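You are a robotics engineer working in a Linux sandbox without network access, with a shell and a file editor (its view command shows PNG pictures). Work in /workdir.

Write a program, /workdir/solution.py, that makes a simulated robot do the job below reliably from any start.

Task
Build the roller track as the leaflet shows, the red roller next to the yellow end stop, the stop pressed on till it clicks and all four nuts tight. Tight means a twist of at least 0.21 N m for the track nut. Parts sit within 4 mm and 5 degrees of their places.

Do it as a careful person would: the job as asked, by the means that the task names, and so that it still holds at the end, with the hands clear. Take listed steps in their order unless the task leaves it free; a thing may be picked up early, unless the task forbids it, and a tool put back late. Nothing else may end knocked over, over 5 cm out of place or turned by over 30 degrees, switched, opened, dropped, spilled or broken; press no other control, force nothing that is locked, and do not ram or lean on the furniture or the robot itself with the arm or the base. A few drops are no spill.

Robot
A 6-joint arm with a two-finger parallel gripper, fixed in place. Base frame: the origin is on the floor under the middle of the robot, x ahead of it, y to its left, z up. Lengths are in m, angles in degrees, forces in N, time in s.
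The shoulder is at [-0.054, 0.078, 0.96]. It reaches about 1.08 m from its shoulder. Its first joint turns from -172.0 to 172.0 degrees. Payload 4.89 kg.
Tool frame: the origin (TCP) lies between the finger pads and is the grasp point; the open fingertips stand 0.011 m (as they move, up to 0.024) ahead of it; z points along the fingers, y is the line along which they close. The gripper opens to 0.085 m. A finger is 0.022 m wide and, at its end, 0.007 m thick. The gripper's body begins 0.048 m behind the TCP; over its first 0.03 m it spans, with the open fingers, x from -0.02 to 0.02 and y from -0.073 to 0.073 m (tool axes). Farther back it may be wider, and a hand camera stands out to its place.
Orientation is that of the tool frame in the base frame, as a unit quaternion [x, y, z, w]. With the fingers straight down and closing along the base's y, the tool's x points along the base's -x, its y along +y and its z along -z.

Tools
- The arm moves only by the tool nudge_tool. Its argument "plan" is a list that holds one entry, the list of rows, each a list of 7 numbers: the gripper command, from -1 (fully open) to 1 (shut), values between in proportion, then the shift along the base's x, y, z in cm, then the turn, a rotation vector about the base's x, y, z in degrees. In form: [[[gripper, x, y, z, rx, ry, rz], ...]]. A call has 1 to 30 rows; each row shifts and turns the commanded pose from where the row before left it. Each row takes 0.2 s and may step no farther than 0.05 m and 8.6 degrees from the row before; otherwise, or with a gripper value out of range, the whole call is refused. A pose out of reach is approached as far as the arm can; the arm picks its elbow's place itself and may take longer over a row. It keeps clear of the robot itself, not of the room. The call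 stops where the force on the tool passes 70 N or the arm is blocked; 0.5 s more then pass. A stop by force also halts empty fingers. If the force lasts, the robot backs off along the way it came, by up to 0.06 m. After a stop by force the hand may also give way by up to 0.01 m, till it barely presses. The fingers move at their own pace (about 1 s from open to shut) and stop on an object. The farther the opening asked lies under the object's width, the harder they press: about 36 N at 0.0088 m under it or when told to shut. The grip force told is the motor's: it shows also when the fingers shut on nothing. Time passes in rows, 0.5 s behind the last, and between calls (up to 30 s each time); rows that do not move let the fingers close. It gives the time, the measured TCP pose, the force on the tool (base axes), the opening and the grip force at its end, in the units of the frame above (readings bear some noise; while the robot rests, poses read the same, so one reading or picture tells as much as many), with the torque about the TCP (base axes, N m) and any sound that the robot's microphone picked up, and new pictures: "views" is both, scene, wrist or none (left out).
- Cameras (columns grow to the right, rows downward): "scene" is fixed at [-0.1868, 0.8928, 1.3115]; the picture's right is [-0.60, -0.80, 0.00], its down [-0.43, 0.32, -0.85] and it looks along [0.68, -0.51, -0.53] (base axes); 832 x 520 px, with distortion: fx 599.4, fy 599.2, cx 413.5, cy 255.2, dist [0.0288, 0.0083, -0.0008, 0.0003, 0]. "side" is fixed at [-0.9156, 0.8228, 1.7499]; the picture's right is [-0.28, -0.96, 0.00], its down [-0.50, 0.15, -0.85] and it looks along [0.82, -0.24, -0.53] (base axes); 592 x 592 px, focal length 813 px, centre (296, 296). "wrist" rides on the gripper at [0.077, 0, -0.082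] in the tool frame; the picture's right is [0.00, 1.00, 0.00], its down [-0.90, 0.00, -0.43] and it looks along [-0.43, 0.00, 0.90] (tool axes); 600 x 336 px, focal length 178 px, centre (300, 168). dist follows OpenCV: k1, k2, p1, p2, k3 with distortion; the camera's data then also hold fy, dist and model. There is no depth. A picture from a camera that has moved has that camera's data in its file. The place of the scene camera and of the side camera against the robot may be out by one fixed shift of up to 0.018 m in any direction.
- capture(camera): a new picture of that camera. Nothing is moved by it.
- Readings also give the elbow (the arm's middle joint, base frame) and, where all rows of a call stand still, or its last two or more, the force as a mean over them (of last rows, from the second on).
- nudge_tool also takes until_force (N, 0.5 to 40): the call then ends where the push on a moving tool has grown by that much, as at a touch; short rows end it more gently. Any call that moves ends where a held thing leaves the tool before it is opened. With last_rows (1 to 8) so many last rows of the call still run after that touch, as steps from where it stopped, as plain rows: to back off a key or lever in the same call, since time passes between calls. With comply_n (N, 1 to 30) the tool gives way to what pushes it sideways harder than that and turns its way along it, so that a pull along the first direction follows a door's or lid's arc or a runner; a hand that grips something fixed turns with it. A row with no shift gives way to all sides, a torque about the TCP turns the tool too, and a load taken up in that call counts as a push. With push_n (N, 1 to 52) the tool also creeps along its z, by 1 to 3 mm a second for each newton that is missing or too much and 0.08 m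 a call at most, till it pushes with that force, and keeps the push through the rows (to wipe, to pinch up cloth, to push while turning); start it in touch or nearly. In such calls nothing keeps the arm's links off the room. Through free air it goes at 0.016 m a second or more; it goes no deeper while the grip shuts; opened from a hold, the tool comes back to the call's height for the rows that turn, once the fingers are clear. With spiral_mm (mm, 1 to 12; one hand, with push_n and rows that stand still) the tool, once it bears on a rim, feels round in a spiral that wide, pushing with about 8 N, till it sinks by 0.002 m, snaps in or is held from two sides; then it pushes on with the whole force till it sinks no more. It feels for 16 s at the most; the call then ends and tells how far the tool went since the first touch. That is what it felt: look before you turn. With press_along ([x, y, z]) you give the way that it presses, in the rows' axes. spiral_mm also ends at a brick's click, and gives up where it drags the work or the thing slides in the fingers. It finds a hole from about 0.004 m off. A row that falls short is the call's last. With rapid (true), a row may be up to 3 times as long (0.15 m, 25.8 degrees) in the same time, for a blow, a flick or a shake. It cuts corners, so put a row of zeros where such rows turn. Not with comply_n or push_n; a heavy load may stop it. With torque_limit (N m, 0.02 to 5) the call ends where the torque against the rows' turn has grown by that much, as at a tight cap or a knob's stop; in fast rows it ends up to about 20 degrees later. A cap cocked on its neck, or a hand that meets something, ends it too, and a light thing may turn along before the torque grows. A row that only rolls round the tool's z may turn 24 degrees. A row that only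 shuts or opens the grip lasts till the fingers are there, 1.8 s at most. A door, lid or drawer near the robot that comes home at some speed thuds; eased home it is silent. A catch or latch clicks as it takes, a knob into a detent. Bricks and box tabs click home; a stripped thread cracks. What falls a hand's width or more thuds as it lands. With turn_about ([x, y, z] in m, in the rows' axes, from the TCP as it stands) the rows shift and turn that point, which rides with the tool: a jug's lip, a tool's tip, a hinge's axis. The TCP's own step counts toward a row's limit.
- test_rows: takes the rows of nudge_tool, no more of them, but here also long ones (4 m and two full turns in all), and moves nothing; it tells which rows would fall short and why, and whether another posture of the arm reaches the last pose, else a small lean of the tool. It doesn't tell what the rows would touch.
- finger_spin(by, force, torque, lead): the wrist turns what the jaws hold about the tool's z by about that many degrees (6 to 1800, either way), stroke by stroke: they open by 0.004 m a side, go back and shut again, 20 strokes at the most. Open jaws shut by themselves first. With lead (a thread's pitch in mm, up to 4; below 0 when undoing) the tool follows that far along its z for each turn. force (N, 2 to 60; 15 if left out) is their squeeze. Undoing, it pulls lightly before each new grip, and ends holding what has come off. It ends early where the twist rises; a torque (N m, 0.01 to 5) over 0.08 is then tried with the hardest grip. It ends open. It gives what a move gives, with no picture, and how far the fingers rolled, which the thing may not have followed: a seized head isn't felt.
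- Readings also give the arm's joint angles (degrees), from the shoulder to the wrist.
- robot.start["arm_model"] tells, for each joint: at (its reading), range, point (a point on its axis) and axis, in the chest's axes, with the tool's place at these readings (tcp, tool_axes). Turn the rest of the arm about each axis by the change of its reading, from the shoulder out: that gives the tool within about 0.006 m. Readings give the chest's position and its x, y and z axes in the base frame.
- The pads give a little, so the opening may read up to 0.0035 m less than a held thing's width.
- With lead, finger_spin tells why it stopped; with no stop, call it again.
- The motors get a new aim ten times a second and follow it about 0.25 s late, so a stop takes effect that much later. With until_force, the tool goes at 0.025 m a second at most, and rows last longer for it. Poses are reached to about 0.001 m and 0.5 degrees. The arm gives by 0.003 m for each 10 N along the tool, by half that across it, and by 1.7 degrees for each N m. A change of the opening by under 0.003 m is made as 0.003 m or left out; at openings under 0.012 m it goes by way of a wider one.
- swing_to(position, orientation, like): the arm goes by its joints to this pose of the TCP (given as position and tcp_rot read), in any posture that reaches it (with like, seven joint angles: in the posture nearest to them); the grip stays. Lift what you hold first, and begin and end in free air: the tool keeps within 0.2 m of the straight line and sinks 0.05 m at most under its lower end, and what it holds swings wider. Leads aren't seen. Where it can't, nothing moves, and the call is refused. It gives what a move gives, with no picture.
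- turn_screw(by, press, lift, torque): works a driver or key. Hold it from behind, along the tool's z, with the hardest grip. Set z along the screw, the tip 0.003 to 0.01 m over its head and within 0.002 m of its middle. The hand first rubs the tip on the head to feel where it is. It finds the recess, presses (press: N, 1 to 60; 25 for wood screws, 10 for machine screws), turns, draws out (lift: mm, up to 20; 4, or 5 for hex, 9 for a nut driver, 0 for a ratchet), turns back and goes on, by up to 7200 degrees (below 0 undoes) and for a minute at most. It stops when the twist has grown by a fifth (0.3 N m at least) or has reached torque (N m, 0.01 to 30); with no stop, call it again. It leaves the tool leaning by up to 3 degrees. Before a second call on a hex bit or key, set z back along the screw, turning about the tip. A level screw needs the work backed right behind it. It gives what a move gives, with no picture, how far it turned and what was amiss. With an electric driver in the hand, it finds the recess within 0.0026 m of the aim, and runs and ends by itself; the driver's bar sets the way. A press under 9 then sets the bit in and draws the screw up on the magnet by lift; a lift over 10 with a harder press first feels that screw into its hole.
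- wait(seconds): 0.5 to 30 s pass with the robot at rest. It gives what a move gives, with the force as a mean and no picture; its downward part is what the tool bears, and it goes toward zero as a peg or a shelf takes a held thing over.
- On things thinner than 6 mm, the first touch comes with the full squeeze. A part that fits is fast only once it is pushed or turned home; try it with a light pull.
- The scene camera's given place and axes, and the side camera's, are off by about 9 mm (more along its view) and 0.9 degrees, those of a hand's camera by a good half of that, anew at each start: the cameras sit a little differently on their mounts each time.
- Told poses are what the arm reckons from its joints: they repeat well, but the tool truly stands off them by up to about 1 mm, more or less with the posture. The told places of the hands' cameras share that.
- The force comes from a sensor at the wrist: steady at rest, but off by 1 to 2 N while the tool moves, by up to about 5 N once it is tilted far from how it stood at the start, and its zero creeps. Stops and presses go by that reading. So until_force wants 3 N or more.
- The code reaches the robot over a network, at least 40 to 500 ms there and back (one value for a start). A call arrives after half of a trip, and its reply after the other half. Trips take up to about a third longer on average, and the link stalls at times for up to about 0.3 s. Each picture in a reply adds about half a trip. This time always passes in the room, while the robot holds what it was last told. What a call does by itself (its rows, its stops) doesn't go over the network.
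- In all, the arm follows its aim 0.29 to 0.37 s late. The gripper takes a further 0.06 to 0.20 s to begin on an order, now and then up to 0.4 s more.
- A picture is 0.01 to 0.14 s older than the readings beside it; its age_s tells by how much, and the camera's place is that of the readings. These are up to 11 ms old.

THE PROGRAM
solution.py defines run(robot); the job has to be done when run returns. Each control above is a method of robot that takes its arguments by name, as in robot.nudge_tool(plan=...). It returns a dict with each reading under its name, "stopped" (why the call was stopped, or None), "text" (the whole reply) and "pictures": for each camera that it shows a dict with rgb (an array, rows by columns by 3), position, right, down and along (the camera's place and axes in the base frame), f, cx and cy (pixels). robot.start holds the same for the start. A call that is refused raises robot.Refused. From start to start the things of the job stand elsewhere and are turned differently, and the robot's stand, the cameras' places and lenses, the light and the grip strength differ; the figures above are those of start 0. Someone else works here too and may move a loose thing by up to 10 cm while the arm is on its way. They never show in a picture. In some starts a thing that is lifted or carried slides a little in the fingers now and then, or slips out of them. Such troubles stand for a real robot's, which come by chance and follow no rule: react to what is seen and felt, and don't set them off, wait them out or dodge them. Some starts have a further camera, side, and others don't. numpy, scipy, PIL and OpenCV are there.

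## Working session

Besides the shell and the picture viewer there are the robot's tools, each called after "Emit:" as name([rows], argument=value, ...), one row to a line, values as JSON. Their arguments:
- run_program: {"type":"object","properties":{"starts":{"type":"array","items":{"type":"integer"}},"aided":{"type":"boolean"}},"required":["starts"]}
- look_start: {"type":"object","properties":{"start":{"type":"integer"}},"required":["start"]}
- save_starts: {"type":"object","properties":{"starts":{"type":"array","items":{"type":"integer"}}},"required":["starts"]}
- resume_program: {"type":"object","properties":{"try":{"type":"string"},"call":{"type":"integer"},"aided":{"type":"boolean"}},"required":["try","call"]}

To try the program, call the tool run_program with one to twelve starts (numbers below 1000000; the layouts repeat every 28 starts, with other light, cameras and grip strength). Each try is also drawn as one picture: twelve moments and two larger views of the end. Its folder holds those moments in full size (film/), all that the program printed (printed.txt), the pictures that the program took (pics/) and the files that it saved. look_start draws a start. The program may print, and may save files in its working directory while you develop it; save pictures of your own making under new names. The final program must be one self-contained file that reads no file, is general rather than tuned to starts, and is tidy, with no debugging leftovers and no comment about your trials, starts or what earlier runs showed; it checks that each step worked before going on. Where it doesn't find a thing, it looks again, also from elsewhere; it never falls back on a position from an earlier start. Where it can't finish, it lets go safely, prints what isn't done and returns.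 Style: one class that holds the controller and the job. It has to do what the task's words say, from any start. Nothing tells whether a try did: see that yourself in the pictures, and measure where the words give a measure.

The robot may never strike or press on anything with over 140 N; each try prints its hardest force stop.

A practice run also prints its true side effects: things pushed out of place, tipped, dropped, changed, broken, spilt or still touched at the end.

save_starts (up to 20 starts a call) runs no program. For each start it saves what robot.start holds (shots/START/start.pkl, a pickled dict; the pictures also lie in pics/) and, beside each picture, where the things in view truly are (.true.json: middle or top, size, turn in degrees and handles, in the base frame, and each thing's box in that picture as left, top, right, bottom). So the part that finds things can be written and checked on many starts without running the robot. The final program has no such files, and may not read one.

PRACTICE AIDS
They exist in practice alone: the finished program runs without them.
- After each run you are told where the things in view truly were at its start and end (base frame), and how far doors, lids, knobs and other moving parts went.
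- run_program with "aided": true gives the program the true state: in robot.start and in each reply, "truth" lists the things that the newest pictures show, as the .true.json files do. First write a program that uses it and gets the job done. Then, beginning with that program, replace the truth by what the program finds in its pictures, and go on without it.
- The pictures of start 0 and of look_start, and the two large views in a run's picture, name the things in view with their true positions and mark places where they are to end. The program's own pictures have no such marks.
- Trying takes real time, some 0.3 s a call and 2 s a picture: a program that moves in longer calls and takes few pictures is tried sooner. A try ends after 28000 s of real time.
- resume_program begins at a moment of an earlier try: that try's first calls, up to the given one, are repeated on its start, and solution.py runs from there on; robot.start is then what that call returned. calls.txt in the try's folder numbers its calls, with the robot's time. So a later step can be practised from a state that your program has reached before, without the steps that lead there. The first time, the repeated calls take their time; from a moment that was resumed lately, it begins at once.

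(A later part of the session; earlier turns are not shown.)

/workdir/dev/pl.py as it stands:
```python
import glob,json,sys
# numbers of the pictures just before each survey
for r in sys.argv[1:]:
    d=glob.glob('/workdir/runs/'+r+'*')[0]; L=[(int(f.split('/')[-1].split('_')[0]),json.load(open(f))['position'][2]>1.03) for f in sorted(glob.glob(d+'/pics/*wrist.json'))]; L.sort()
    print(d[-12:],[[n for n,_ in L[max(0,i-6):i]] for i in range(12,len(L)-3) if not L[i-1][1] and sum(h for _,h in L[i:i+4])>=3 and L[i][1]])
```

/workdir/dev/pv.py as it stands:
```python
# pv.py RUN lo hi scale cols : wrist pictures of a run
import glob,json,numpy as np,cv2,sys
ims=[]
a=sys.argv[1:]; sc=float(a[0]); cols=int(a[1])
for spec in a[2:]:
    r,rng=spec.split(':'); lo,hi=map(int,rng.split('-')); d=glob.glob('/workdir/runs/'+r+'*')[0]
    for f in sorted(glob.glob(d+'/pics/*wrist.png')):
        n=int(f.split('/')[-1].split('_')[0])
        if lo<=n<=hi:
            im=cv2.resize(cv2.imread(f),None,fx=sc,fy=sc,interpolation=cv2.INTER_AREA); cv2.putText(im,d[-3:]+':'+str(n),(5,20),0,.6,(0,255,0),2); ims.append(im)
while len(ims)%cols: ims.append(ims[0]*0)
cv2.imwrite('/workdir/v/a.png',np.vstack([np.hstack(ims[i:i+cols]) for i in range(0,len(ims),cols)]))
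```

Emit:
run_program(starts=[345,321,322,323,324,326,327,328,329,330,331,332])

```text
start 345: the program ran to its end; ended at 1417 s after 587 calls; force stops 0; side effects: none; picture: runs/046_start345/film.png
truly, at the start (base frame, m): track bed middle [0.72, 0.431, 0.769], turned -33.0 degrees; side rail middle [0.815, 0.246, 0.755], turned 45.0 degrees; keeper bar middle [0.939, 0.133, 0.755], turned 62.0 degrees; side rail middle [0.887, 0.229, 0.755], turned 42.0 degrees; keeper bar middle [0.988, 0.107, 0.755], turned 62.0 degrees; track roller middle [0.472, 0.633, 0.76], turned -32.0 degrees; track roller middle [0.508, 0.61, 0.76], turned -32.0 degrees; track roller middle [0.545, 0.587, 0.76], turned -32.0 degrees; track roller middle [0.363, 0.702, 0.76], turned -32.0 degrees; track roller middle [0.399, 0.679, 0.76], turned -32.0 degrees; brake roller middle [0.435, 0.656, 0.76], turned -32.0 degrees; track nut middle [0.419, 0.454, 0.748], turned 112.0 degrees; track nut middle [0.514, 0.404, 0.748], turned -29.0 degrees; track nut middle [0.563, 0.351, 0.748], turned -128.0 degrees; track nut middle [0.545, 0.288, 0.748], turned -71.0 degrees; end stop middle [0.632, 0.242, 0.749], turned -103.0 degrees
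truly, at the end (base frame, m): track bed middle [0.704, 0.404, 0.769], turned -34.0 degrees; side rail middle [0.655, 0.331, 0.763], turned -34.0 degrees; keeper bar middle [0.752, 0.478, 0.781], turned -33.0 degrees; side rail middle [0.752, 0.478, 0.763], turned -33.0 degrees; keeper bar middle [0.655, 0.331, 0.781], turned -34.0 degrees; track roller middle [0.686, 0.417, 0.772], turned -33.0 degrees; track roller middle [0.65, 0.441, 0.772], turned -34.0 degrees; track roller middle [0.614, 0.464, 0.772], turned -34.0 degrees; track roller middle [0.757, 0.369, 0.772], turned -34.0 degrees; track roller middle [0.721, 0.393, 0.772], turned -34.0 degrees; brake roller middle [0.793, 0.345, 0.772], turned -34.0 degrees; track nut middle [0.769, 0.256, 0.792], turned -17.0 degrees; track nut middle [0.866, 0.403, 0.792], turned -72.0 degrees; track nut middle [0.542, 0.406, 0.792], turned 17.0 degrees; track nut middle [0.639, 0.553, 0.792], turned 9.0 degrees; end stop middle [0.822, 0.326, 0.779], turned 146.0 degrees
Fitting a rail: it slipped out of the fingers.
Fitting a rail: it slipped out of the fingers.

start 321: the program ran to its end; ended at 1254 s after 498 calls; force stops 0; side effects: none; picture: runs/046_start321/film.png
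truly, at the start (base frame, m): track bed middle [0.63, 0.581, 0.769], turned 138.0 degrees; side rail middle [0.765, 0.41, 0.755], turned -135.0 degrees; keeper bar middle [0.812, 0.27, 0.755], turned 55.0 degrees; side rail middle [0.793, 0.344, 0.755], turned 46.0 degrees; keeper bar middle [0.857, 0.237, 0.755], turned 55.0 degrees; track roller middle [0.4, 0.83, 0.76], turned -62.0 degrees; track roller middle [0.42, 0.792, 0.76], turned -62.0 degrees; track roller middle [0.441, 0.754, 0.76], turned -62.0 degrees; track roller middle [0.34, 0.944, 0.76], turned -62.0 degrees; track roller middle [0.36, 0.906, 0.76], turned -62.0 degrees; brake roller middle [0.38, 0.868, 0.76], turned -62.0 degrees; track nut middle [0.311, 0.591, 0.748], turned -136.0 degrees; track nut middle [0.509, 0.444, 0.748], turned -119.0 degrees; track nut middle [0.42, 0.481, 0.748], turned 63.0 degrees; track nut middle [0.492, 0.387, 0.748], turned 62.0 degrees; end stop middle [0.572, 0.344, 0.749], turned 35.0 degrees
truly, at the end (base frame, m): track bed middle [0.619, 0.569, 0.769], turned 138.0 degrees; side rail middle [0.56, 0.503, 0.763], turned 138.0 degrees; keeper bar middle [0.678, 0.635, 0.781], turned -42.0 degrees; side rail middle [0.679, 0.634, 0.763], turned -42.0 degrees; keeper bar middle [0.561, 0.505, 0.781], turned -42.0 degrees; track roller middle [0.636, 0.554, 0.772], turned -42.0 degrees; track roller middle [0.667, 0.525, 0.772], turned -42.0 degrees; track roller middle [0.7, 0.497, 0.772], turned -42.0 degrees; track roller middle [0.572, 0.612, 0.772], turned -42.0 degrees; track roller middle [0.603, 0.582, 0.772], turned -42.0 degrees; brake roller middle [0.54, 0.64, 0.772], turned -42.0 degrees; track nut middle [0.459, 0.595, 0.792], turned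 -39.0 degrees; track nut middle [0.779, 0.543, 0.792], turned 172.0 degrees; track nut middle [0.661, 0.413, 0.792], turned -77.0 degrees; track nut middle [0.577, 0.726, 0.792], turned 111.0 degrees; end stop middle [0.515, 0.664, 0.779], turned 138.0 degrees

start 322: the program ran to its end; ended at 1333 s after 548 calls; force stops 0; side effects: none; picture: runs/046_start322/film.png
truly, at the start (base frame, m): track bed middle [0.719, 0.503, 0.769], turned -51.0 degrees; side rail middle [0.863, 0.346, 0.755], turned 48.0 degrees; keeper bar middle [0.966, 0.251, 0.755], turned 37.0 degrees; side rail middle [0.88, 0.284, 0.755], turned 44.0 degrees; keeper bar middle [1.0, 0.206, 0.755], turned 37.0 degrees; track roller middle [0.475, 0.705, 0.76], turned -59.0 degrees; track roller middle [0.497, 0.668, 0.76], turned -59.0 degrees; track roller middle [0.519, 0.631, 0.76], turned -59.0 degrees; track roller middle [0.409, 0.815, 0.76], turned -59.0 degrees; track roller middle [0.431, 0.778, 0.76], turned -59.0 degrees; brake roller middle [0.453, 0.742, 0.76], turned -59.0 degrees; track nut middle [0.572, 0.422, 0.748], turned 112.0 degrees; track nut middle [0.525, 0.478, 0.748], turned -51.0 degrees; track nut middle [0.427, 0.452, 0.748], turned 100.0 degrees; track nut middle [0.503, 0.4, 0.748], turned -172.0 degrees; end stop middle [0.614, 0.321, 0.749], turned -67.0 degrees
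truly, at the end (base frame, m): track bed middle [0.693, 0.494, 0.769], turned -52.0 degrees; side rail middle [0.623, 0.44, 0.763], turned -52.0 degrees; keeper bar middle [0.762, 0.548, 0.781], turned -52.0 degrees; side rail middle [0.762, 0.549, 0.763], turned -52.0 degrees; keeper bar middle [0.624, 0.44, 0.781], turned -52.0 degrees; track roller middle [0.679, 0.511, 0.772], turned -52.0 degrees; track roller middle [0.652, 0.546, 0.772], turned -52.0 degrees; track roller middle [0.626, 0.579, 0.772], turned -52.0 degrees; track roller middle [0.732, 0.444, 0.772], turned -52.0 degrees; track roller middle [0.705, 0.478, 0.772], turned -52.0 degrees; brake roller middle [0.759, 0.41, 0.772], turned -52.0 degrees; track nut middle [0.54, 0.547, 0.792], turned -146.0 degrees; track nut middle [0.678, 0.655, 0.792], turned -19.0 degrees; track nut middle [0.846, 0.441, 0.792], turned 21.0 degrees; track nut middle [0.707, 0.333, 0.792], turned 52.0 degrees; end stop middle [0.78, 0.383, 0.779], turned -52.0 degrees
Fitting a bar: it slipped out of the fingers.

start 323: the program ran to its end; ended at 1128 s after 492 calls; force stops 0; side effects: none; picture: runs/046_start323/film.png
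truly, at the start (base frame, m): track bed middle [0.64, 0.461, 0.769], turned 138.0 degrees; side rail middle [0.91, 0.033, 0.755], turned 39.0 degrees; keeper bar middle [0.853, 0.203, 0.755], turned 63.0 degrees; side rail middle [0.742, 0.227, 0.755], turned 45.0 degrees; keeper bar middle [0.903, 0.177, 0.755], turned 63.0 degrees; track roller middle [0.387, 0.743, 0.76], turned -45.0 degrees; track roller middle [0.418, 0.713, 0.76], turned -45.0 degrees; track roller middle [0.448, 0.683, 0.76], turned -45.0 degrees; track roller middle [0.295, 0.834, 0.76], turned -45.0 degrees; track roller middle [0.326, 0.804, 0.76], turned -45.0 degrees; brake roller middle [0.357, 0.774, 0.76], turned -45.0 degrees; track nut middle [0.365, 0.493, 0.748], turned -130.0 degrees; track nut middle [0.32, 0.447, 0.748], turned 110.0 degrees; track nut middle [0.413, 0.434, 0.748], turned -10.0 degrees; track nut middle [0.542, 0.29, 0.748], turned 115.0 degrees; end stop middle [0.576, 0.202, 0.749], turned -90.0 degrees
truly, at the end (base frame, m): track bed middle [0.639, 0.461, 0.769], turned 139.0 degrees; side rail middle [0.698, 0.527, 0.763], turned -41.0 degrees; keeper bar middle [0.698, 0.527, 0.781], turned -41.0 degrees; side rail middle [0.582, 0.395, 0.763], turned -41.0 degrees; keeper bar middle [0.582, 0.396, 0.781], turned -41.0 degrees; track roller middle [0.657, 0.447, 0.772], turned -41.0 degrees; track roller middle [0.689, 0.419, 0.772], turned -41.0 degrees; track roller middle [0.721, 0.39, 0.772], turned -41.0 degrees; track roller middle [0.591, 0.504, 0.772], turned -41.0 degrees; track roller middle [0.624, 0.475, 0.772], turned -41.0 degrees; brake roller middle [0.56, 0.532, 0.772], turned -41.0 degrees; track nut middle [0.596, 0.617,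 0.792], turned -82.0 degrees; track nut middle [0.479, 0.485, 0.792], turned -153.0 degrees; track nut middle [0.8, 0.438, 0.792], turned -73.0 degrees; track nut middle [0.683, 0.306, 0.792], turned 9.0 degrees; end stop middle [0.534, 0.555, 0.779], turned -41.0 degrees

start 324: the program ran to its end; ended at 1179 s after 484 calls; force stops 0; side effects: none; picture: runs/046_start324/film.png
truly, at the start (base frame, m): track bed middle [0.644, 0.496, 0.769], turned -47.0 degrees; side rail middle [0.734, 0.31, 0.755], turned 46.0 degrees; keeper bar middle [0.884, 0.248, 0.755], turned 46.0 degrees; side rail middle [0.766, 0.24, 0.755], turned 43.0 degrees; keeper bar middle [0.924, 0.209, 0.755], turned 46.0 degrees; track roller middle [0.415, 0.719, 0.76], turned -76.0 degrees; track roller middle [0.425, 0.677, 0.76], turned -76.0 degrees; track roller middle [0.436, 0.635, 0.76], turned -76.0 degrees; track roller middle [0.383, 0.844, 0.76], turned -76.0 degrees; track roller middle [0.394, 0.802, 0.76], turned -76.0 degrees; brake roller middle [0.404, 0.76, 0.76], turned -76.0 degrees; track nut middle [0.35, 0.486, 0.748], turned -65.0 degrees; track nut middle [0.422, 0.483, 0.748], turned -127.0 degrees; track nut middle [0.477, 0.413, 0.748], turned -151.0 degrees; track nut middle [0.468, 0.335, 0.748], turned -129.0 degrees; end stop middle [0.559, 0.352, 0.749], turned 51.0 degrees
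truly, at the end (base frame, m): track bed middle [0.644, 0.496, 0.769], turned -47.0 degrees; side rail middle [0.579, 0.437, 0.763], turned -47.0 degrees; keeper bar middle [0.708, 0.556, 0.781], turned -47.0 degrees; side rail middle [0.708, 0.556, 0.763], turned -47.0 degrees; keeper bar middle [0.58, 0.436, 0.781], turned -47.0 degrees; track roller middle [0.629, 0.512, 0.772], turned -47.0 degrees; track roller middle [0.599, 0.544, 0.772], turned -47.0 degrees; track roller middle [0.57, 0.575, 0.772], turned -47.0 degrees; track roller middle [0.687, 0.449, 0.772], turned -47.0 degrees; track roller middle [0.658, 0.481, 0.772], turned -47.0 degrees; brake roller middle [0.716, 0.418, 0.772], turned -47.0 degrees; track nut middle [0.672, 0.336, 0.792], turned 145.0 degrees; track nut middle [0.487, 0.536, 0.792], turned -28.0 degrees; track nut middle [0.616, 0.656, 0.792], turned -100.0 degrees; track nut middle [0.801, 0.456, 0.792], turned 166.0 degrees; end stop middle [0.74, 0.392, 0.779], turned -47.0 degrees

start 326: the program ran to its end; ended at 1195 s after 531 calls; force stops 0; side effects: none; picture: runs/046_start326/film.png
truly, at the start (base frame, m): track bed middle [0.909, -0.083, 0.769], turned -88.0 degrees; side rail middle [0.894, -0.276, 0.755], turned -1.0 degrees; keeper bar middle [0.899, -0.433, 0.755], turned 2.0 degrees; side rail middle [0.913, -0.343, 0.755], turned 3.0 degrees; keeper bar middle [0.901, -0.489, 0.755], turned 2.0 degrees; track roller middle [0.909, 0.25, 0.76], turned -82.0 degrees; track roller middle [0.915, 0.207, 0.76], turned -82.0 degrees; track roller middle [0.921, 0.165, 0.76], turned -82.0 degrees; track roller middle [0.891, 0.378, 0.76], turned -82.0 degrees; track roller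 middle [0.897, 0.335, 0.76], turned -82.0 degrees; brake roller middle [0.903, 0.292, 0.76], turned -82.0 degrees; track nut middle [0.745, 0.016, 0.748], turned -67.0 degrees; track nut middle [0.691, 0.112, 0.748], turned -119.0 degrees; track nut middle [0.73, -0.099, 0.748], turned 84.0 degrees; track nut middle [0.746, -0.043, 0.748], turned 21.0 degrees; end stop middle [0.691, -0.265, 0.749], turned -8.0 degrees
truly, at the end (base frame, m): track bed middle [0.85, -0.064, 0.769], turned -89.0 degrees; side rail middle [0.761, -0.064, 0.763], turned -89.0 degrees; keeper bar middle [0.938, -0.061, 0.781], turned -89.0 degrees; side rail middle [0.938, -0.062, 0.763], turned -89.0 degrees; keeper bar middle [0.762, -0.065, 0.781], turned -89.0 degrees; track roller middle [0.85, -0.042, 0.772], turned -89.0 degrees; track roller middle [0.849, 0.002, 0.772], turned -89.0 degrees; track roller middle [0.848, 0.045, 0.772], turned -89.0 degrees; track roller middle [0.851, -0.127, 0.772], turned -89.0 degrees; track roller middle [0.85, -0.084, 0.772], turned -89.0 degrees; brake roller middle [0.852, -0.171, 0.772], turned -89.0 degrees; track nut middle [0.764, -0.201, 0.792], turned 168.0 degrees; track nut middle [0.76, 0.071, 0.792], turned -20.0 degrees; track nut middle [0.936, 0.074, 0.792], turned 155.0 degrees; track nut middle [0.94, -0.198, 0.792], turned -16.0 degrees; end stop middle [0.853, -0.205, 0.779], turned 91.0 degrees

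start 327: the program ran to its end; ended at 1505 s after 671 calls; force stops 0; side effects: none; picture: runs/046_start327/film.png
truly, at the start (base frame, m): track bed middle [0.751, 0.403, 0.769], turned -47.0 degrees; side rail middle [0.833, 0.17, 0.755], turned 44.0 degrees; keeper bar middle [1.019, 0.144, 0.755], turned 58.0 degrees; side rail middle [0.884, 0.157, 0.755], turned 43.0 degrees; keeper bar middle [1.066, 0.115, 0.755], turned 58.0 degrees; track roller middle [0.535, 0.626, 0.76], turned -57.0 degrees; track roller middle [0.558, 0.59, 0.76], turned -57.0 degrees; track roller middle [0.582, 0.553, 0.76], turned -57.0 degrees; track roller middle [0.465, 0.734, 0.76], turned -57.0 degrees; track roller middle [0.489, 0.698, 0.76], turned -57.0 degrees; brake roller middle [0.512, 0.662, 0.76], turned -57.0 degrees; track nut middle [0.512, 0.432, 0.748], turned -49.0 degrees; track nut middle [0.535, 0.318, 0.748], turned 69.0 degrees; track nut middle [0.593, 0.23, 0.748], turned -42.0 degrees; track nut middle [0.672, 0.274, 0.748], turned -72.0 degrees; end stop middle [0.694, 0.163, 0.749], turned 128.0 degrees
truly, at the end (base frame, m): track bed middle [0.735, 0.389, 0.769], turned -47.0 degrees; side rail middle [0.669, 0.329, 0.763], turned 133.0 degrees; keeper bar middle [0.799, 0.449, 0.781], turned -47.0 degrees; side rail middle [0.799, 0.449, 0.763], turned -47.0 degrees; keeper bar middle [0.67, 0.329, 0.781], turned -47.0 degrees; track roller middle [0.72, 0.406, 0.772], turned -47.0 degrees; track roller middle [0.689, 0.436, 0.772], turned -47.0 degrees; track roller middle [0.661, 0.468, 0.772], turned -47.0 degrees; track roller middle [0.779, 0.344, 0.772], turned -47.0 degrees; track roller middle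 [0.748, 0.374, 0.772], turned -47.0 degrees; brake roller middle [0.809, 0.312, 0.772], turned -47.0 degrees; track nut middle [0.578, 0.428, 0.792], turned 74.0 degrees; track nut middle [0.763, 0.229, 0.792], turned -48.0 degrees; track nut middle [0.892, 0.349, 0.792], turned -91.0 degrees; track nut middle [0.707, 0.548, 0.792], turned 7.0 degrees; end stop middle [0.831, 0.285, 0.779], turned -47.0 degrees
Fitting a rail: it slipped out of the fingers.
Fitting a bar: the bar hangs askew in the fingers.
Fitting a bar: the bar does not go in.

start 328: the program ran to its end; ended at 1795 s after 572 calls; force stops 0; side effects: track nut3 on the floor; picture: runs/046_start328/film.png
truly, at the start (base frame, m): track bed middle [0.923, -0.216, 0.769], turned 92.0 degrees; side rail middle [0.849, -0.41, 0.755], turned -3.0 degrees; keeper bar middle [0.871, -0.543, 0.755], turned -8.0 degrees; side rail middle [0.825, -0.468, 0.755], turned 2.0 degrees; keeper bar middle [0.863, -0.599, 0.755], turned -8.0 degrees; track roller middle [0.901, 0.137, 0.76], turned -124.0 degrees; track roller middle [0.877, 0.101, 0.76], turned -124.0 degrees; track roller middle [0.853, 0.065, 0.76], turned -124.0 degrees; track roller middle [0.972, 0.245, 0.76], turned -124.0 degrees; track roller middle [0.948, 0.209, 0.76], turned -124.0 degrees; brake roller middle [0.925, 0.173, 0.76], turned -124.0 degrees; track nut middle [0.754, -0.061, 0.748], turned -68.0 degrees; track nut middle [0.695, 0.03, 0.748], turned -171.0 degrees; track nut middle [0.717, -0.11, 0.748], turned -176.0 degrees; track nut middle [0.717, -0.213, 0.748], turned -15.0 degrees; end stop middle [0.773, -0.29, 0.771], turned 2.0 degrees
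truly, at the end (base frame, m): track bed middle [0.798, -0.219, 0.769], turned 92.0 degrees; side rail middle [0.71, -0.221, 0.763], turned -88.0 degrees; keeper bar middle [0.886, -0.217, 0.781], turned -88.0 degrees; side rail middle [0.887, -0.217, 0.763], turned -88.0 degrees; keeper bar middle [0.71, -0.222, 0.781], turned -88.0 degrees; track roller middle [0.799, -0.241, 0.772], turned -89.0 degrees; track roller middle [0.8, -0.284, 0.772], turned -89.0 degrees; track roller middle [0.801, -0.327, 0.772], turned -89.0 degrees; track roller middle [0.796, -0.154, 0.772], turned -89.0 degrees; track roller middle [0.797, -0.198, 0.772], turned -89.0 degrees; brake roller middle [0.796, -0.112, 0.772], turned -89.0 degrees; track nut middle [0.883, -0.081, 0.792], turned -7.0 degrees; track nut middle [0.714, -0.358, 0.792], turned 68.0 degrees; track nut middle [0.89, -0.353, 0.792], turned 144.0 degrees; track nut middle [0.193, -0.133, 0.014], turned -97.0 degrees; end stop middle [0.713, 0.162, 0.771], turned 104.0 degrees
Fitting a rail: it slipped out of the fingers.
Fitting a rail: it slipped out of the fingers.
Fitting a nut: no loose nut is in sight.
Fitting a nut: no loose nut is in sight.
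Fitting a nut: no loose nut is in sight.
Fitting a nut: no loose nut is in sight.
Fitting a nut: no loose nut is in sight.
Fitting a nut: no loose nut is in sight.
Fitting a nut: no loose nut is in sight.
Fitting a nut: no loose nut is in sight.
Fitting a nut: no loose nut is in sight.
Fitting a nut: no loose nut is in sight.
Fitting a nut: no loose nut is in sight.
Fitting a nut: no loose nut is in sight.
Not done, as a nut could not be fitted. Still to be fitted: 1 x nut, 1 x stop

start 329: the program ran to its end; ended at 1186 s after 515 calls; force stops 0; side effects: none; picture: runs/046_start329/film.png
truly, at the start (base frame, m): track bed middle [0.899, -0.136, 0.769], turned -86.0 degrees; side rail middle [0.85, -0.364, 0.755], turned 1.0 degrees; keeper bar middle [0.864, -0.488, 0.755], turned -11.0 degrees; side rail middle [0.87, -0.411, 0.755], turned -3.0 degrees; keeper bar middle [0.854, -0.543, 0.755], turned -11.0 degrees; track roller middle [0.954, 0.182, 0.76], turned -83.0 degrees; track roller middle [0.96, 0.139, 0.76], turned -83.0 degrees; track roller middle [0.965, 0.097, 0.76], turned -83.0 degrees; track roller middle [0.938, 0.31, 0.76], turned -83.0 degrees; track roller middle [0.943, 0.267, 0.76], turned -83.0 degrees; brake roller middle [0.949, 0.225, 0.76], turned -83.0 degrees; track nut middle [0.784, 0.098, 0.748], turned 15.0 degrees; track nut middle [0.713, 0.079, 0.748], turned -100.0 degrees; track nut middle [0.717, -0.034, 0.748], turned -62.0 degrees; track nut middle [0.687, -0.173, 0.748], turned -165.0 degrees; end stop middle [0.685, -0.282, 0.749], turned 107.0 degrees
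truly, at the end (base frame, m): track bed middle [0.826, -0.14, 0.769], turned -86.0 degrees; side rail middle [0.737, -0.146, 0.763], turned -86.0 degrees; keeper bar middle [0.913, -0.134, 0.781], turned -86.0 degrees; side rail middle [0.913, -0.133, 0.763], turned -86.0 degrees; keeper bar middle [0.739, -0.146, 0.781], turned -86.0 degrees; track roller middle [0.825, -0.119, 0.772], turned -86.0 degrees; track roller middle [0.822, -0.074, 0.772], turned -86.0 degrees; track roller middle [0.819, -0.032, 0.772], turned -86.0 degrees; track roller middle [0.83, -0.203, 0.772], turned -86.0 degrees; track roller middle [0.827, -0.16, 0.772], turned -86.0 degrees; brake roller middle [0.833, -0.246, 0.772], turned -86.0 degrees; track nut middle [0.748, -0.282, 0.792], turned -133.0 degrees; track nut middle [0.904, 0.002, 0.792], turned -57.0 degrees; track nut middle [0.923, -0.27, 0.792], turned -108.0 degrees; track nut middle [0.729, -0.011, 0.792], turned -34.0 degrees; end stop middle [0.836, -0.281, 0.779], turned 94.0 degrees

start 330: the program ran to its end; ended at 1382 s after 513 calls; force stops 0; side effects: none; picture: runs/046_start330/film.png
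truly, at the start (base frame, m): track bed middle [0.635, 0.569, 0.769], turned -46.0 degrees; side rail middle [0.706, 0.369, 0.755], turned 43.0 degrees; keeper bar middle [0.875, 0.365, 0.755], turned 48.0 degrees; side rail middle [0.785, 0.353, 0.755], turned 45.0 degrees; keeper bar middle [0.916, 0.328, 0.755], turned 48.0 degrees; track roller middle [0.338, 0.77, 0.76], turned -45.0 degrees; track roller middle [0.369, 0.74, 0.76], turned -45.0 degrees; track roller middle [0.399, 0.709, 0.76], turned -45.0 degrees; track roller middle [0.248, 0.862, 0.76], turned -45.0 degrees; track roller middle [0.278, 0.831, 0.76], turned -45.0 degrees; brake roller middle [0.308, 0.801, 0.76], turned -45.0 degrees; track nut middle [0.329, 0.567, 0.748], turned 170.0 degrees; track nut middle [0.388, 0.521, 0.748], turned -177.0 degrees; track nut middle [0.513, 0.481, 0.748], turned -37.0 degrees; track nut middle [0.453, 0.438, 0.748], turned -91.0 degrees; end stop middle [0.583, 0.376, 0.749], turned -136.0 degrees
truly, at the end (base frame, m): track bed middle [0.629, 0.562, 0.769], turned -46.0 degrees; side rail middle [0.564, 0.502, 0.763], turned -46.0 degrees; keeper bar middle [0.692, 0.622, 0.781], turned -46.0 degrees; side rail middle [0.692, 0.623, 0.763], turned -47.0 degrees; keeper bar middle [0.565, 0.501, 0.781], turned -46.0 degrees; track roller middle [0.614, 0.578, 0.772], turned -46.0 degrees; track roller middle [0.584, 0.61, 0.772], turned -47.0 degrees; track roller middle [0.554, 0.641, 0.772], turned -47.0 degrees; track roller middle [0.672, 0.516, 0.772], turned -47.0 degrees; track roller middle [0.643, 0.547, 0.772], turned -47.0 degrees; brake roller middle [0.702, 0.485, 0.772], turned -46.0 degrees; track nut middle [0.786, 0.524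, 0.792], turned 71.0 degrees; track nut middle [0.599, 0.721, 0.792], turned -150.0 degrees; track nut middle [0.471, 0.6, 0.792], turned 70.0 degrees; track nut middle [0.658, 0.403, 0.792], turned 133.0 degrees; end stop middle [0.726, 0.46, 0.779], turned -47.0 degrees

start 331: the program ran to its end; ended at 1266 s after 542 calls; force stops 0; side effects: none; picture: runs/046_start331/film.png
truly, at the start (base frame, m): track bed middle [0.653, 0.569, 0.769], turned -44.0 degrees; side rail middle [0.749, 0.4, 0.755], turned 44.0 degrees; keeper bar middle [0.847, 0.27, 0.755], turned 52.0 degrees; side rail middle [0.857, 0.42, 0.755], turned 48.0 degrees; keeper bar middle [0.891, 0.235, 0.755], turned 52.0 degrees; track roller middle [0.399, 0.828, 0.76], turned -60.0 degrees; track roller middle [0.42, 0.791, 0.76], turned -60.0 degrees; track roller middle [0.442, 0.754, 0.76], turned -60.0 degrees; track roller middle [0.334, 0.94, 0.76], turned -60.0 degrees; track roller middle [0.356, 0.903, 0.76], turned -60.0 degrees; brake roller middle [0.377, 0.866, 0.76], turned -60.0 degrees; track nut middle [0.352, 0.612, 0.748], turned 153.0 degrees; track nut middle [0.424, 0.534, 0.748], turned -92.0 degrees; track nut middle [0.475, 0.499, 0.748], turned 150.0 degrees; track nut middle [0.484, 0.438, 0.748], turned -129.0 degrees; end stop middle [0.609, 0.374, 0.749], turned 42.0 degrees
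truly, at the end (base frame, m): track bed middle [0.637, 0.551, 0.769], turned -44.0 degrees; side rail middle [0.575, 0.488, 0.763], turned -44.0 degrees; keeper bar middle [0.697, 0.615, 0.781], turned -44.0 degrees; side rail middle [0.697, 0.616, 0.763], turned -44.0 degrees; keeper bar middle [0.576, 0.488, 0.781], turned -44.0 degrees; track roller middle [0.622, 0.567, 0.772], turned -44.0 degrees; track roller middle [0.59, 0.597, 0.772], turned -44.0 degrees; track roller middle [0.558, 0.626, 0.772], turned -44.0 degrees; track roller middle [0.683, 0.508, 0.772], turned -44.0 degrees; track roller middle [0.651, 0.537, 0.772], turned -44.0 degrees; brake roller middle [0.714, 0.478, 0.772], turned -44.0 degrees; track nut middle [0.796, 0.521, 0.792], turned 71.0 degrees; track nut middle [0.599, 0.709, 0.792], turned -42.0 degrees; track nut middle [0.478, 0.582, 0.792], turned -111.0 degrees; track nut middle [0.674, 0.394, 0.792], turned 99.0 degrees; end stop middle [0.739, 0.454, 0.779], turned -44.0 degrees

start 332: the program ran to its end; ended at 1111 s after 476 calls; force stops 0; side effects: none; picture: runs/046_start332/film.png
truly, at the start (base frame, m): track bed middle [0.612, 0.532, 0.769], turned -45.0 degrees; side rail middle [0.74, 0.391, 0.755], turned 44.0 degrees; keeper bar middle [0.867, 0.282, 0.755], turned 36.0 degrees; side rail middle [0.739, 0.301, 0.755], turned 43.0 degrees; keeper bar middle [0.9, 0.236, 0.755], turned 36.0 degrees; track roller middle [0.315, 0.733, 0.76], turned -30.0 degrees; track roller middle [0.353, 0.711, 0.76], turned -30.0 degrees; track roller middle [0.39, 0.689, 0.76], turned -30.0 degrees; track roller middle [0.204, 0.798, 0.76], turned -30.0 degrees; track roller middle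 [0.241, 0.776, 0.76], turned -30.0 degrees; brake roller middle [0.278, 0.754, 0.76], turned -30.0 degrees; track nut middle [0.462, 0.476, 0.748], turned -38.0 degrees; track nut middle [0.418, 0.521, 0.748], turned -33.0 degrees; track nut middle [0.514, 0.433, 0.748], turned 37.0 degrees; track nut middle [0.428, 0.425, 0.748], turned 54.0 degrees; end stop middle [0.556, 0.287, 0.749], turned 89.0 degrees
truly, at the end (base frame, m): track bed middle [0.612, 0.532, 0.769], turned -45.0 degrees; side rail middle [0.55, 0.47, 0.763], turned -45.0 degrees; keeper bar middle [0.674, 0.594, 0.781], turned -45.0 degrees; side rail middle [0.673, 0.594, 0.763], turned -45.0 degrees; keeper bar middle [0.55, 0.47, 0.781], turned -45.0 degrees; track roller middle [0.596, 0.547, 0.772], turned -45.0 degrees; track roller middle [0.566, 0.578, 0.772], turned -45.0 degrees; track roller middle [0.535, 0.608, 0.772], turned -45.0 degrees; track roller middle [0.657, 0.487, 0.772], turned -45.0 degrees; track roller middle [0.627, 0.518, 0.772], turned -45.0 degrees; brake roller middle [0.687, 0.457, 0.772], turned -45.0 degrees; track nut middle [0.646, 0.373, 0.792], turned -177.0 degrees; track nut middle [0.577, 0.69, 0.792], turned 1.0 degrees; track nut middle [0.453, 0.565, 0.792], turned 155.0 degrees; track nut middle [0.77, 0.498, 0.792], turned -28.0 degrees; end stop middle [0.712, 0.432, 0.779], turned 135.0 degrees
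```

```bash
cd /workdir && md5sum solution.py cand9.py && python dev/pl.py 046_start328 | cut -c1-130; ls runs/046_start328/pics | grep wrist.png | head -60 | cut -c1-3 | tr '\n' ' '
```

```text
78040990fb28cd2e456b3e762d7f8acd  solution.py
78040990fb28cd2e456b3e762d7f8acd  cand9.py
046_start328 [[52, 55, 58, 74, 89, 104], [134, 137, 144, 148, 149, 154], [424, 432, 433, 468, 475, 476], [514, 515, 516, 517, 518,
000 002 004 005 006 008 009 011 012 014 015 017 018 020 023 031 035 036 044 049 052 055 058 074 089 104 113 114 115 117 118 119 121 122 123 125 128 134 137 144 148 149 154 160 161 162 163 164 165 167 168 169 170 172 174 175 177 178 179 182 
```

View /workdir/runs/046_start328/film.png

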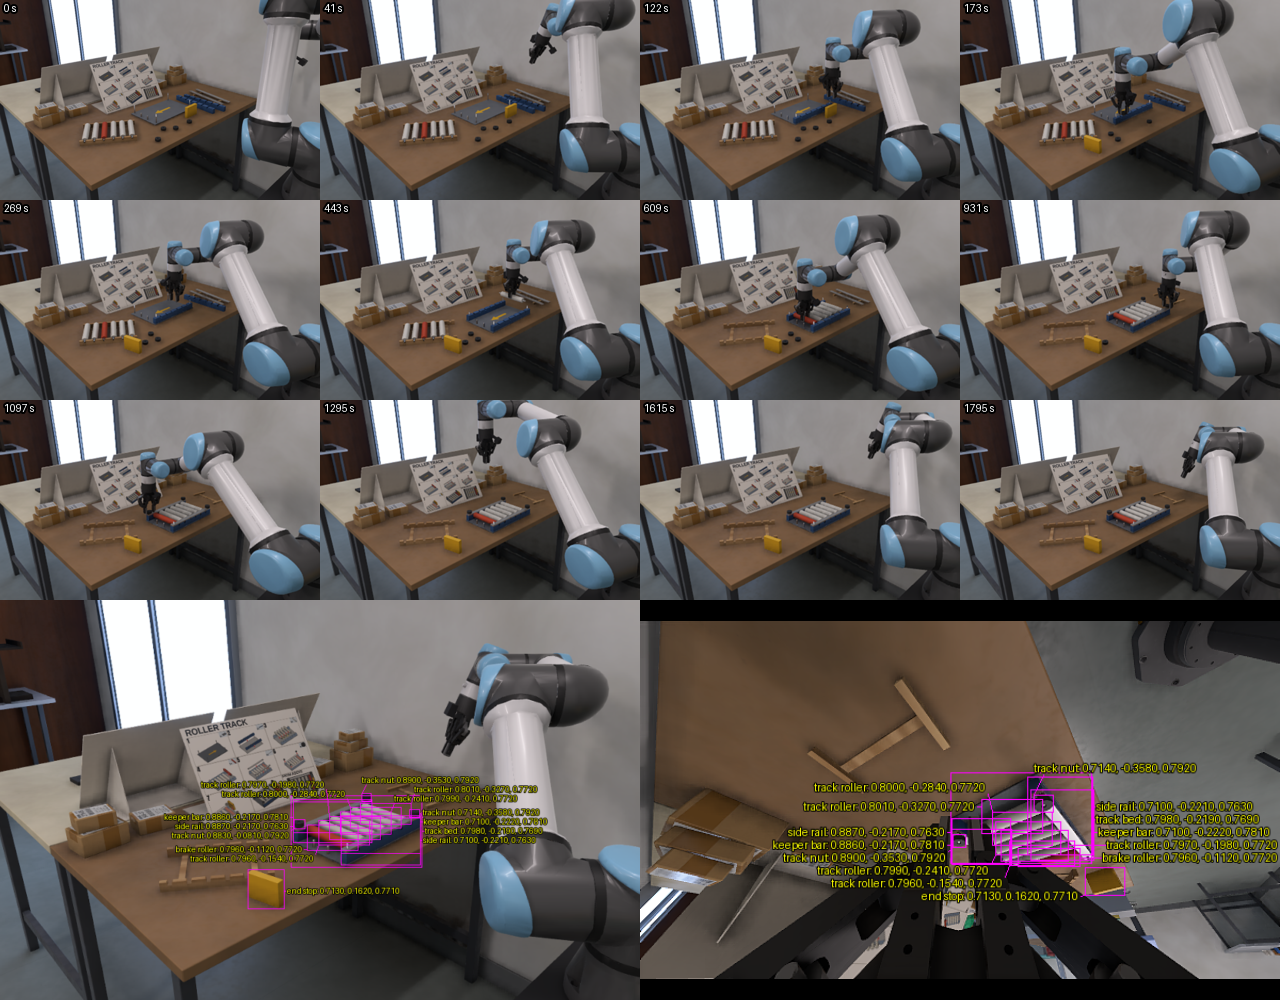

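```bash
cd /workdir && python dev/pv.py 0.7 3 046_start328:52-117; awk '$2>165 && $2<275' runs/046_start328/calls.txt | awk '{printf "%s:%s ",$1,$2}'
```

```text
70:165.3 71:166.6 72:168.2 73:169.9 74:170.8 75:172.7 76:174.7 77:175.9 78:178.0 79:179.5 80:180.4 81:181.9 82:184.3 83:185.8 84:187.1 85:188.7 86:190.4 87:191.4 88:193.7 89:195.8 90:196.7 91:199.6 92:202.2 93:204.8 94:207.2 95:209.9 96:218.4 97:222.4 98:226.5 99:230.5 100:234.5 101:268.9 102:270.4 103:271.6 104:273.4 
```

View /workdir/v/a.png

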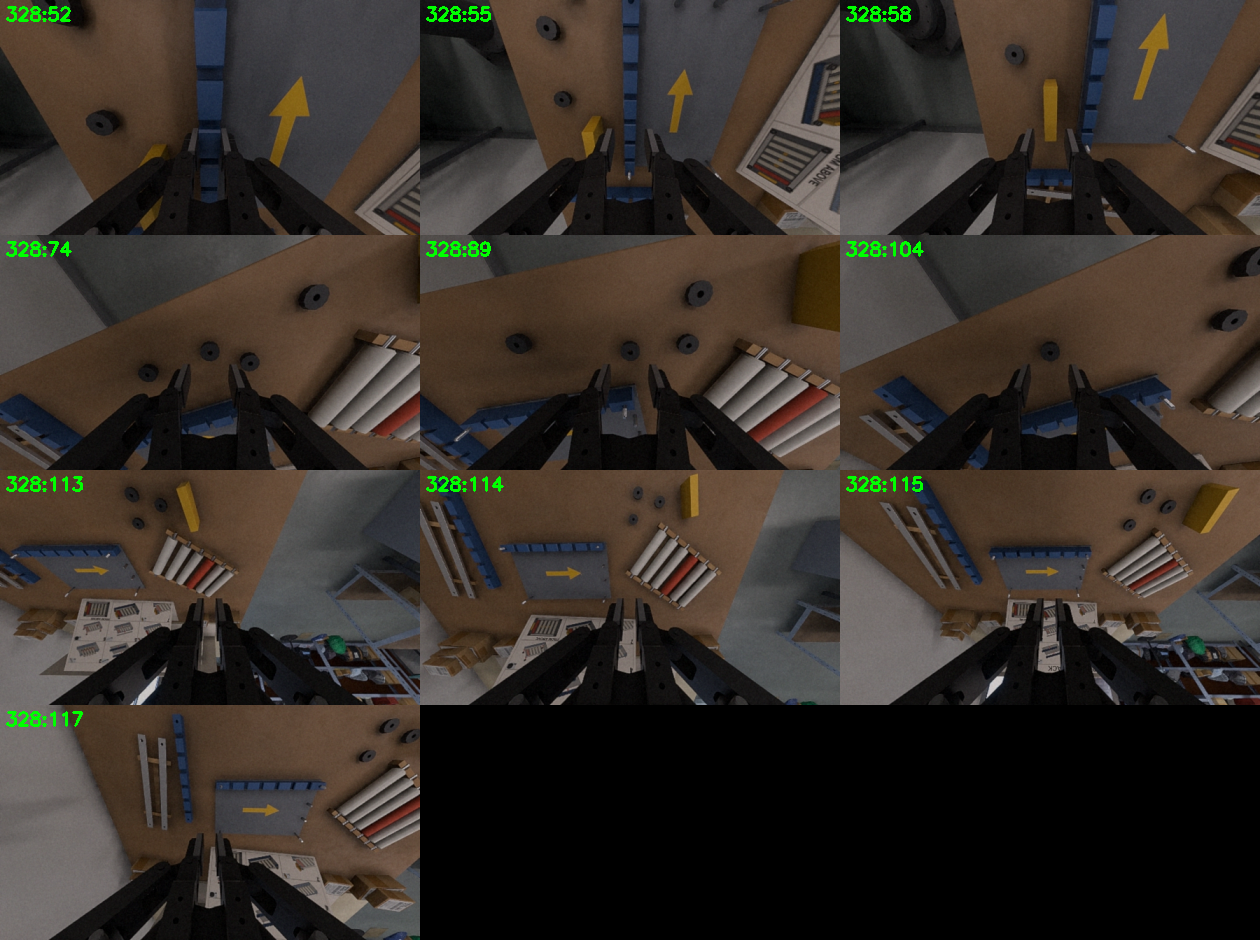

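```bash
cd /workdir && md5sum solution.py cand9.py && wc -l solution.py src/*.py && awk 'length>100' solution.py | wc -l && ls
```

```text
78040990fb28cd2e456b3e762d7f8acd  solution.py
78040990fb28cd2e456b3e762d7f8acd  cand9.py
  1830 solution.py
   263 src/a_model.py
   551 src/b_vision.py
   249 src/c_arm.py
   767 src/d_job.py
  3660 total
0
__pycache__
cand1.py
cand2.py
cand3.py
cand4.py
cand5.py
cand6.py
cand7.py
cand8.py
cand9.py
dev
final.sh
lg.sh
mk.sh
pics
runs
shots
solution.py
src
src_bak1
src_bak10
src_bak11
src_bak12
src_bak2
src_bak3
src_bak4
src_bak5
src_bak6
src_bak7
src_bak8
src_bak9
start0
v
```

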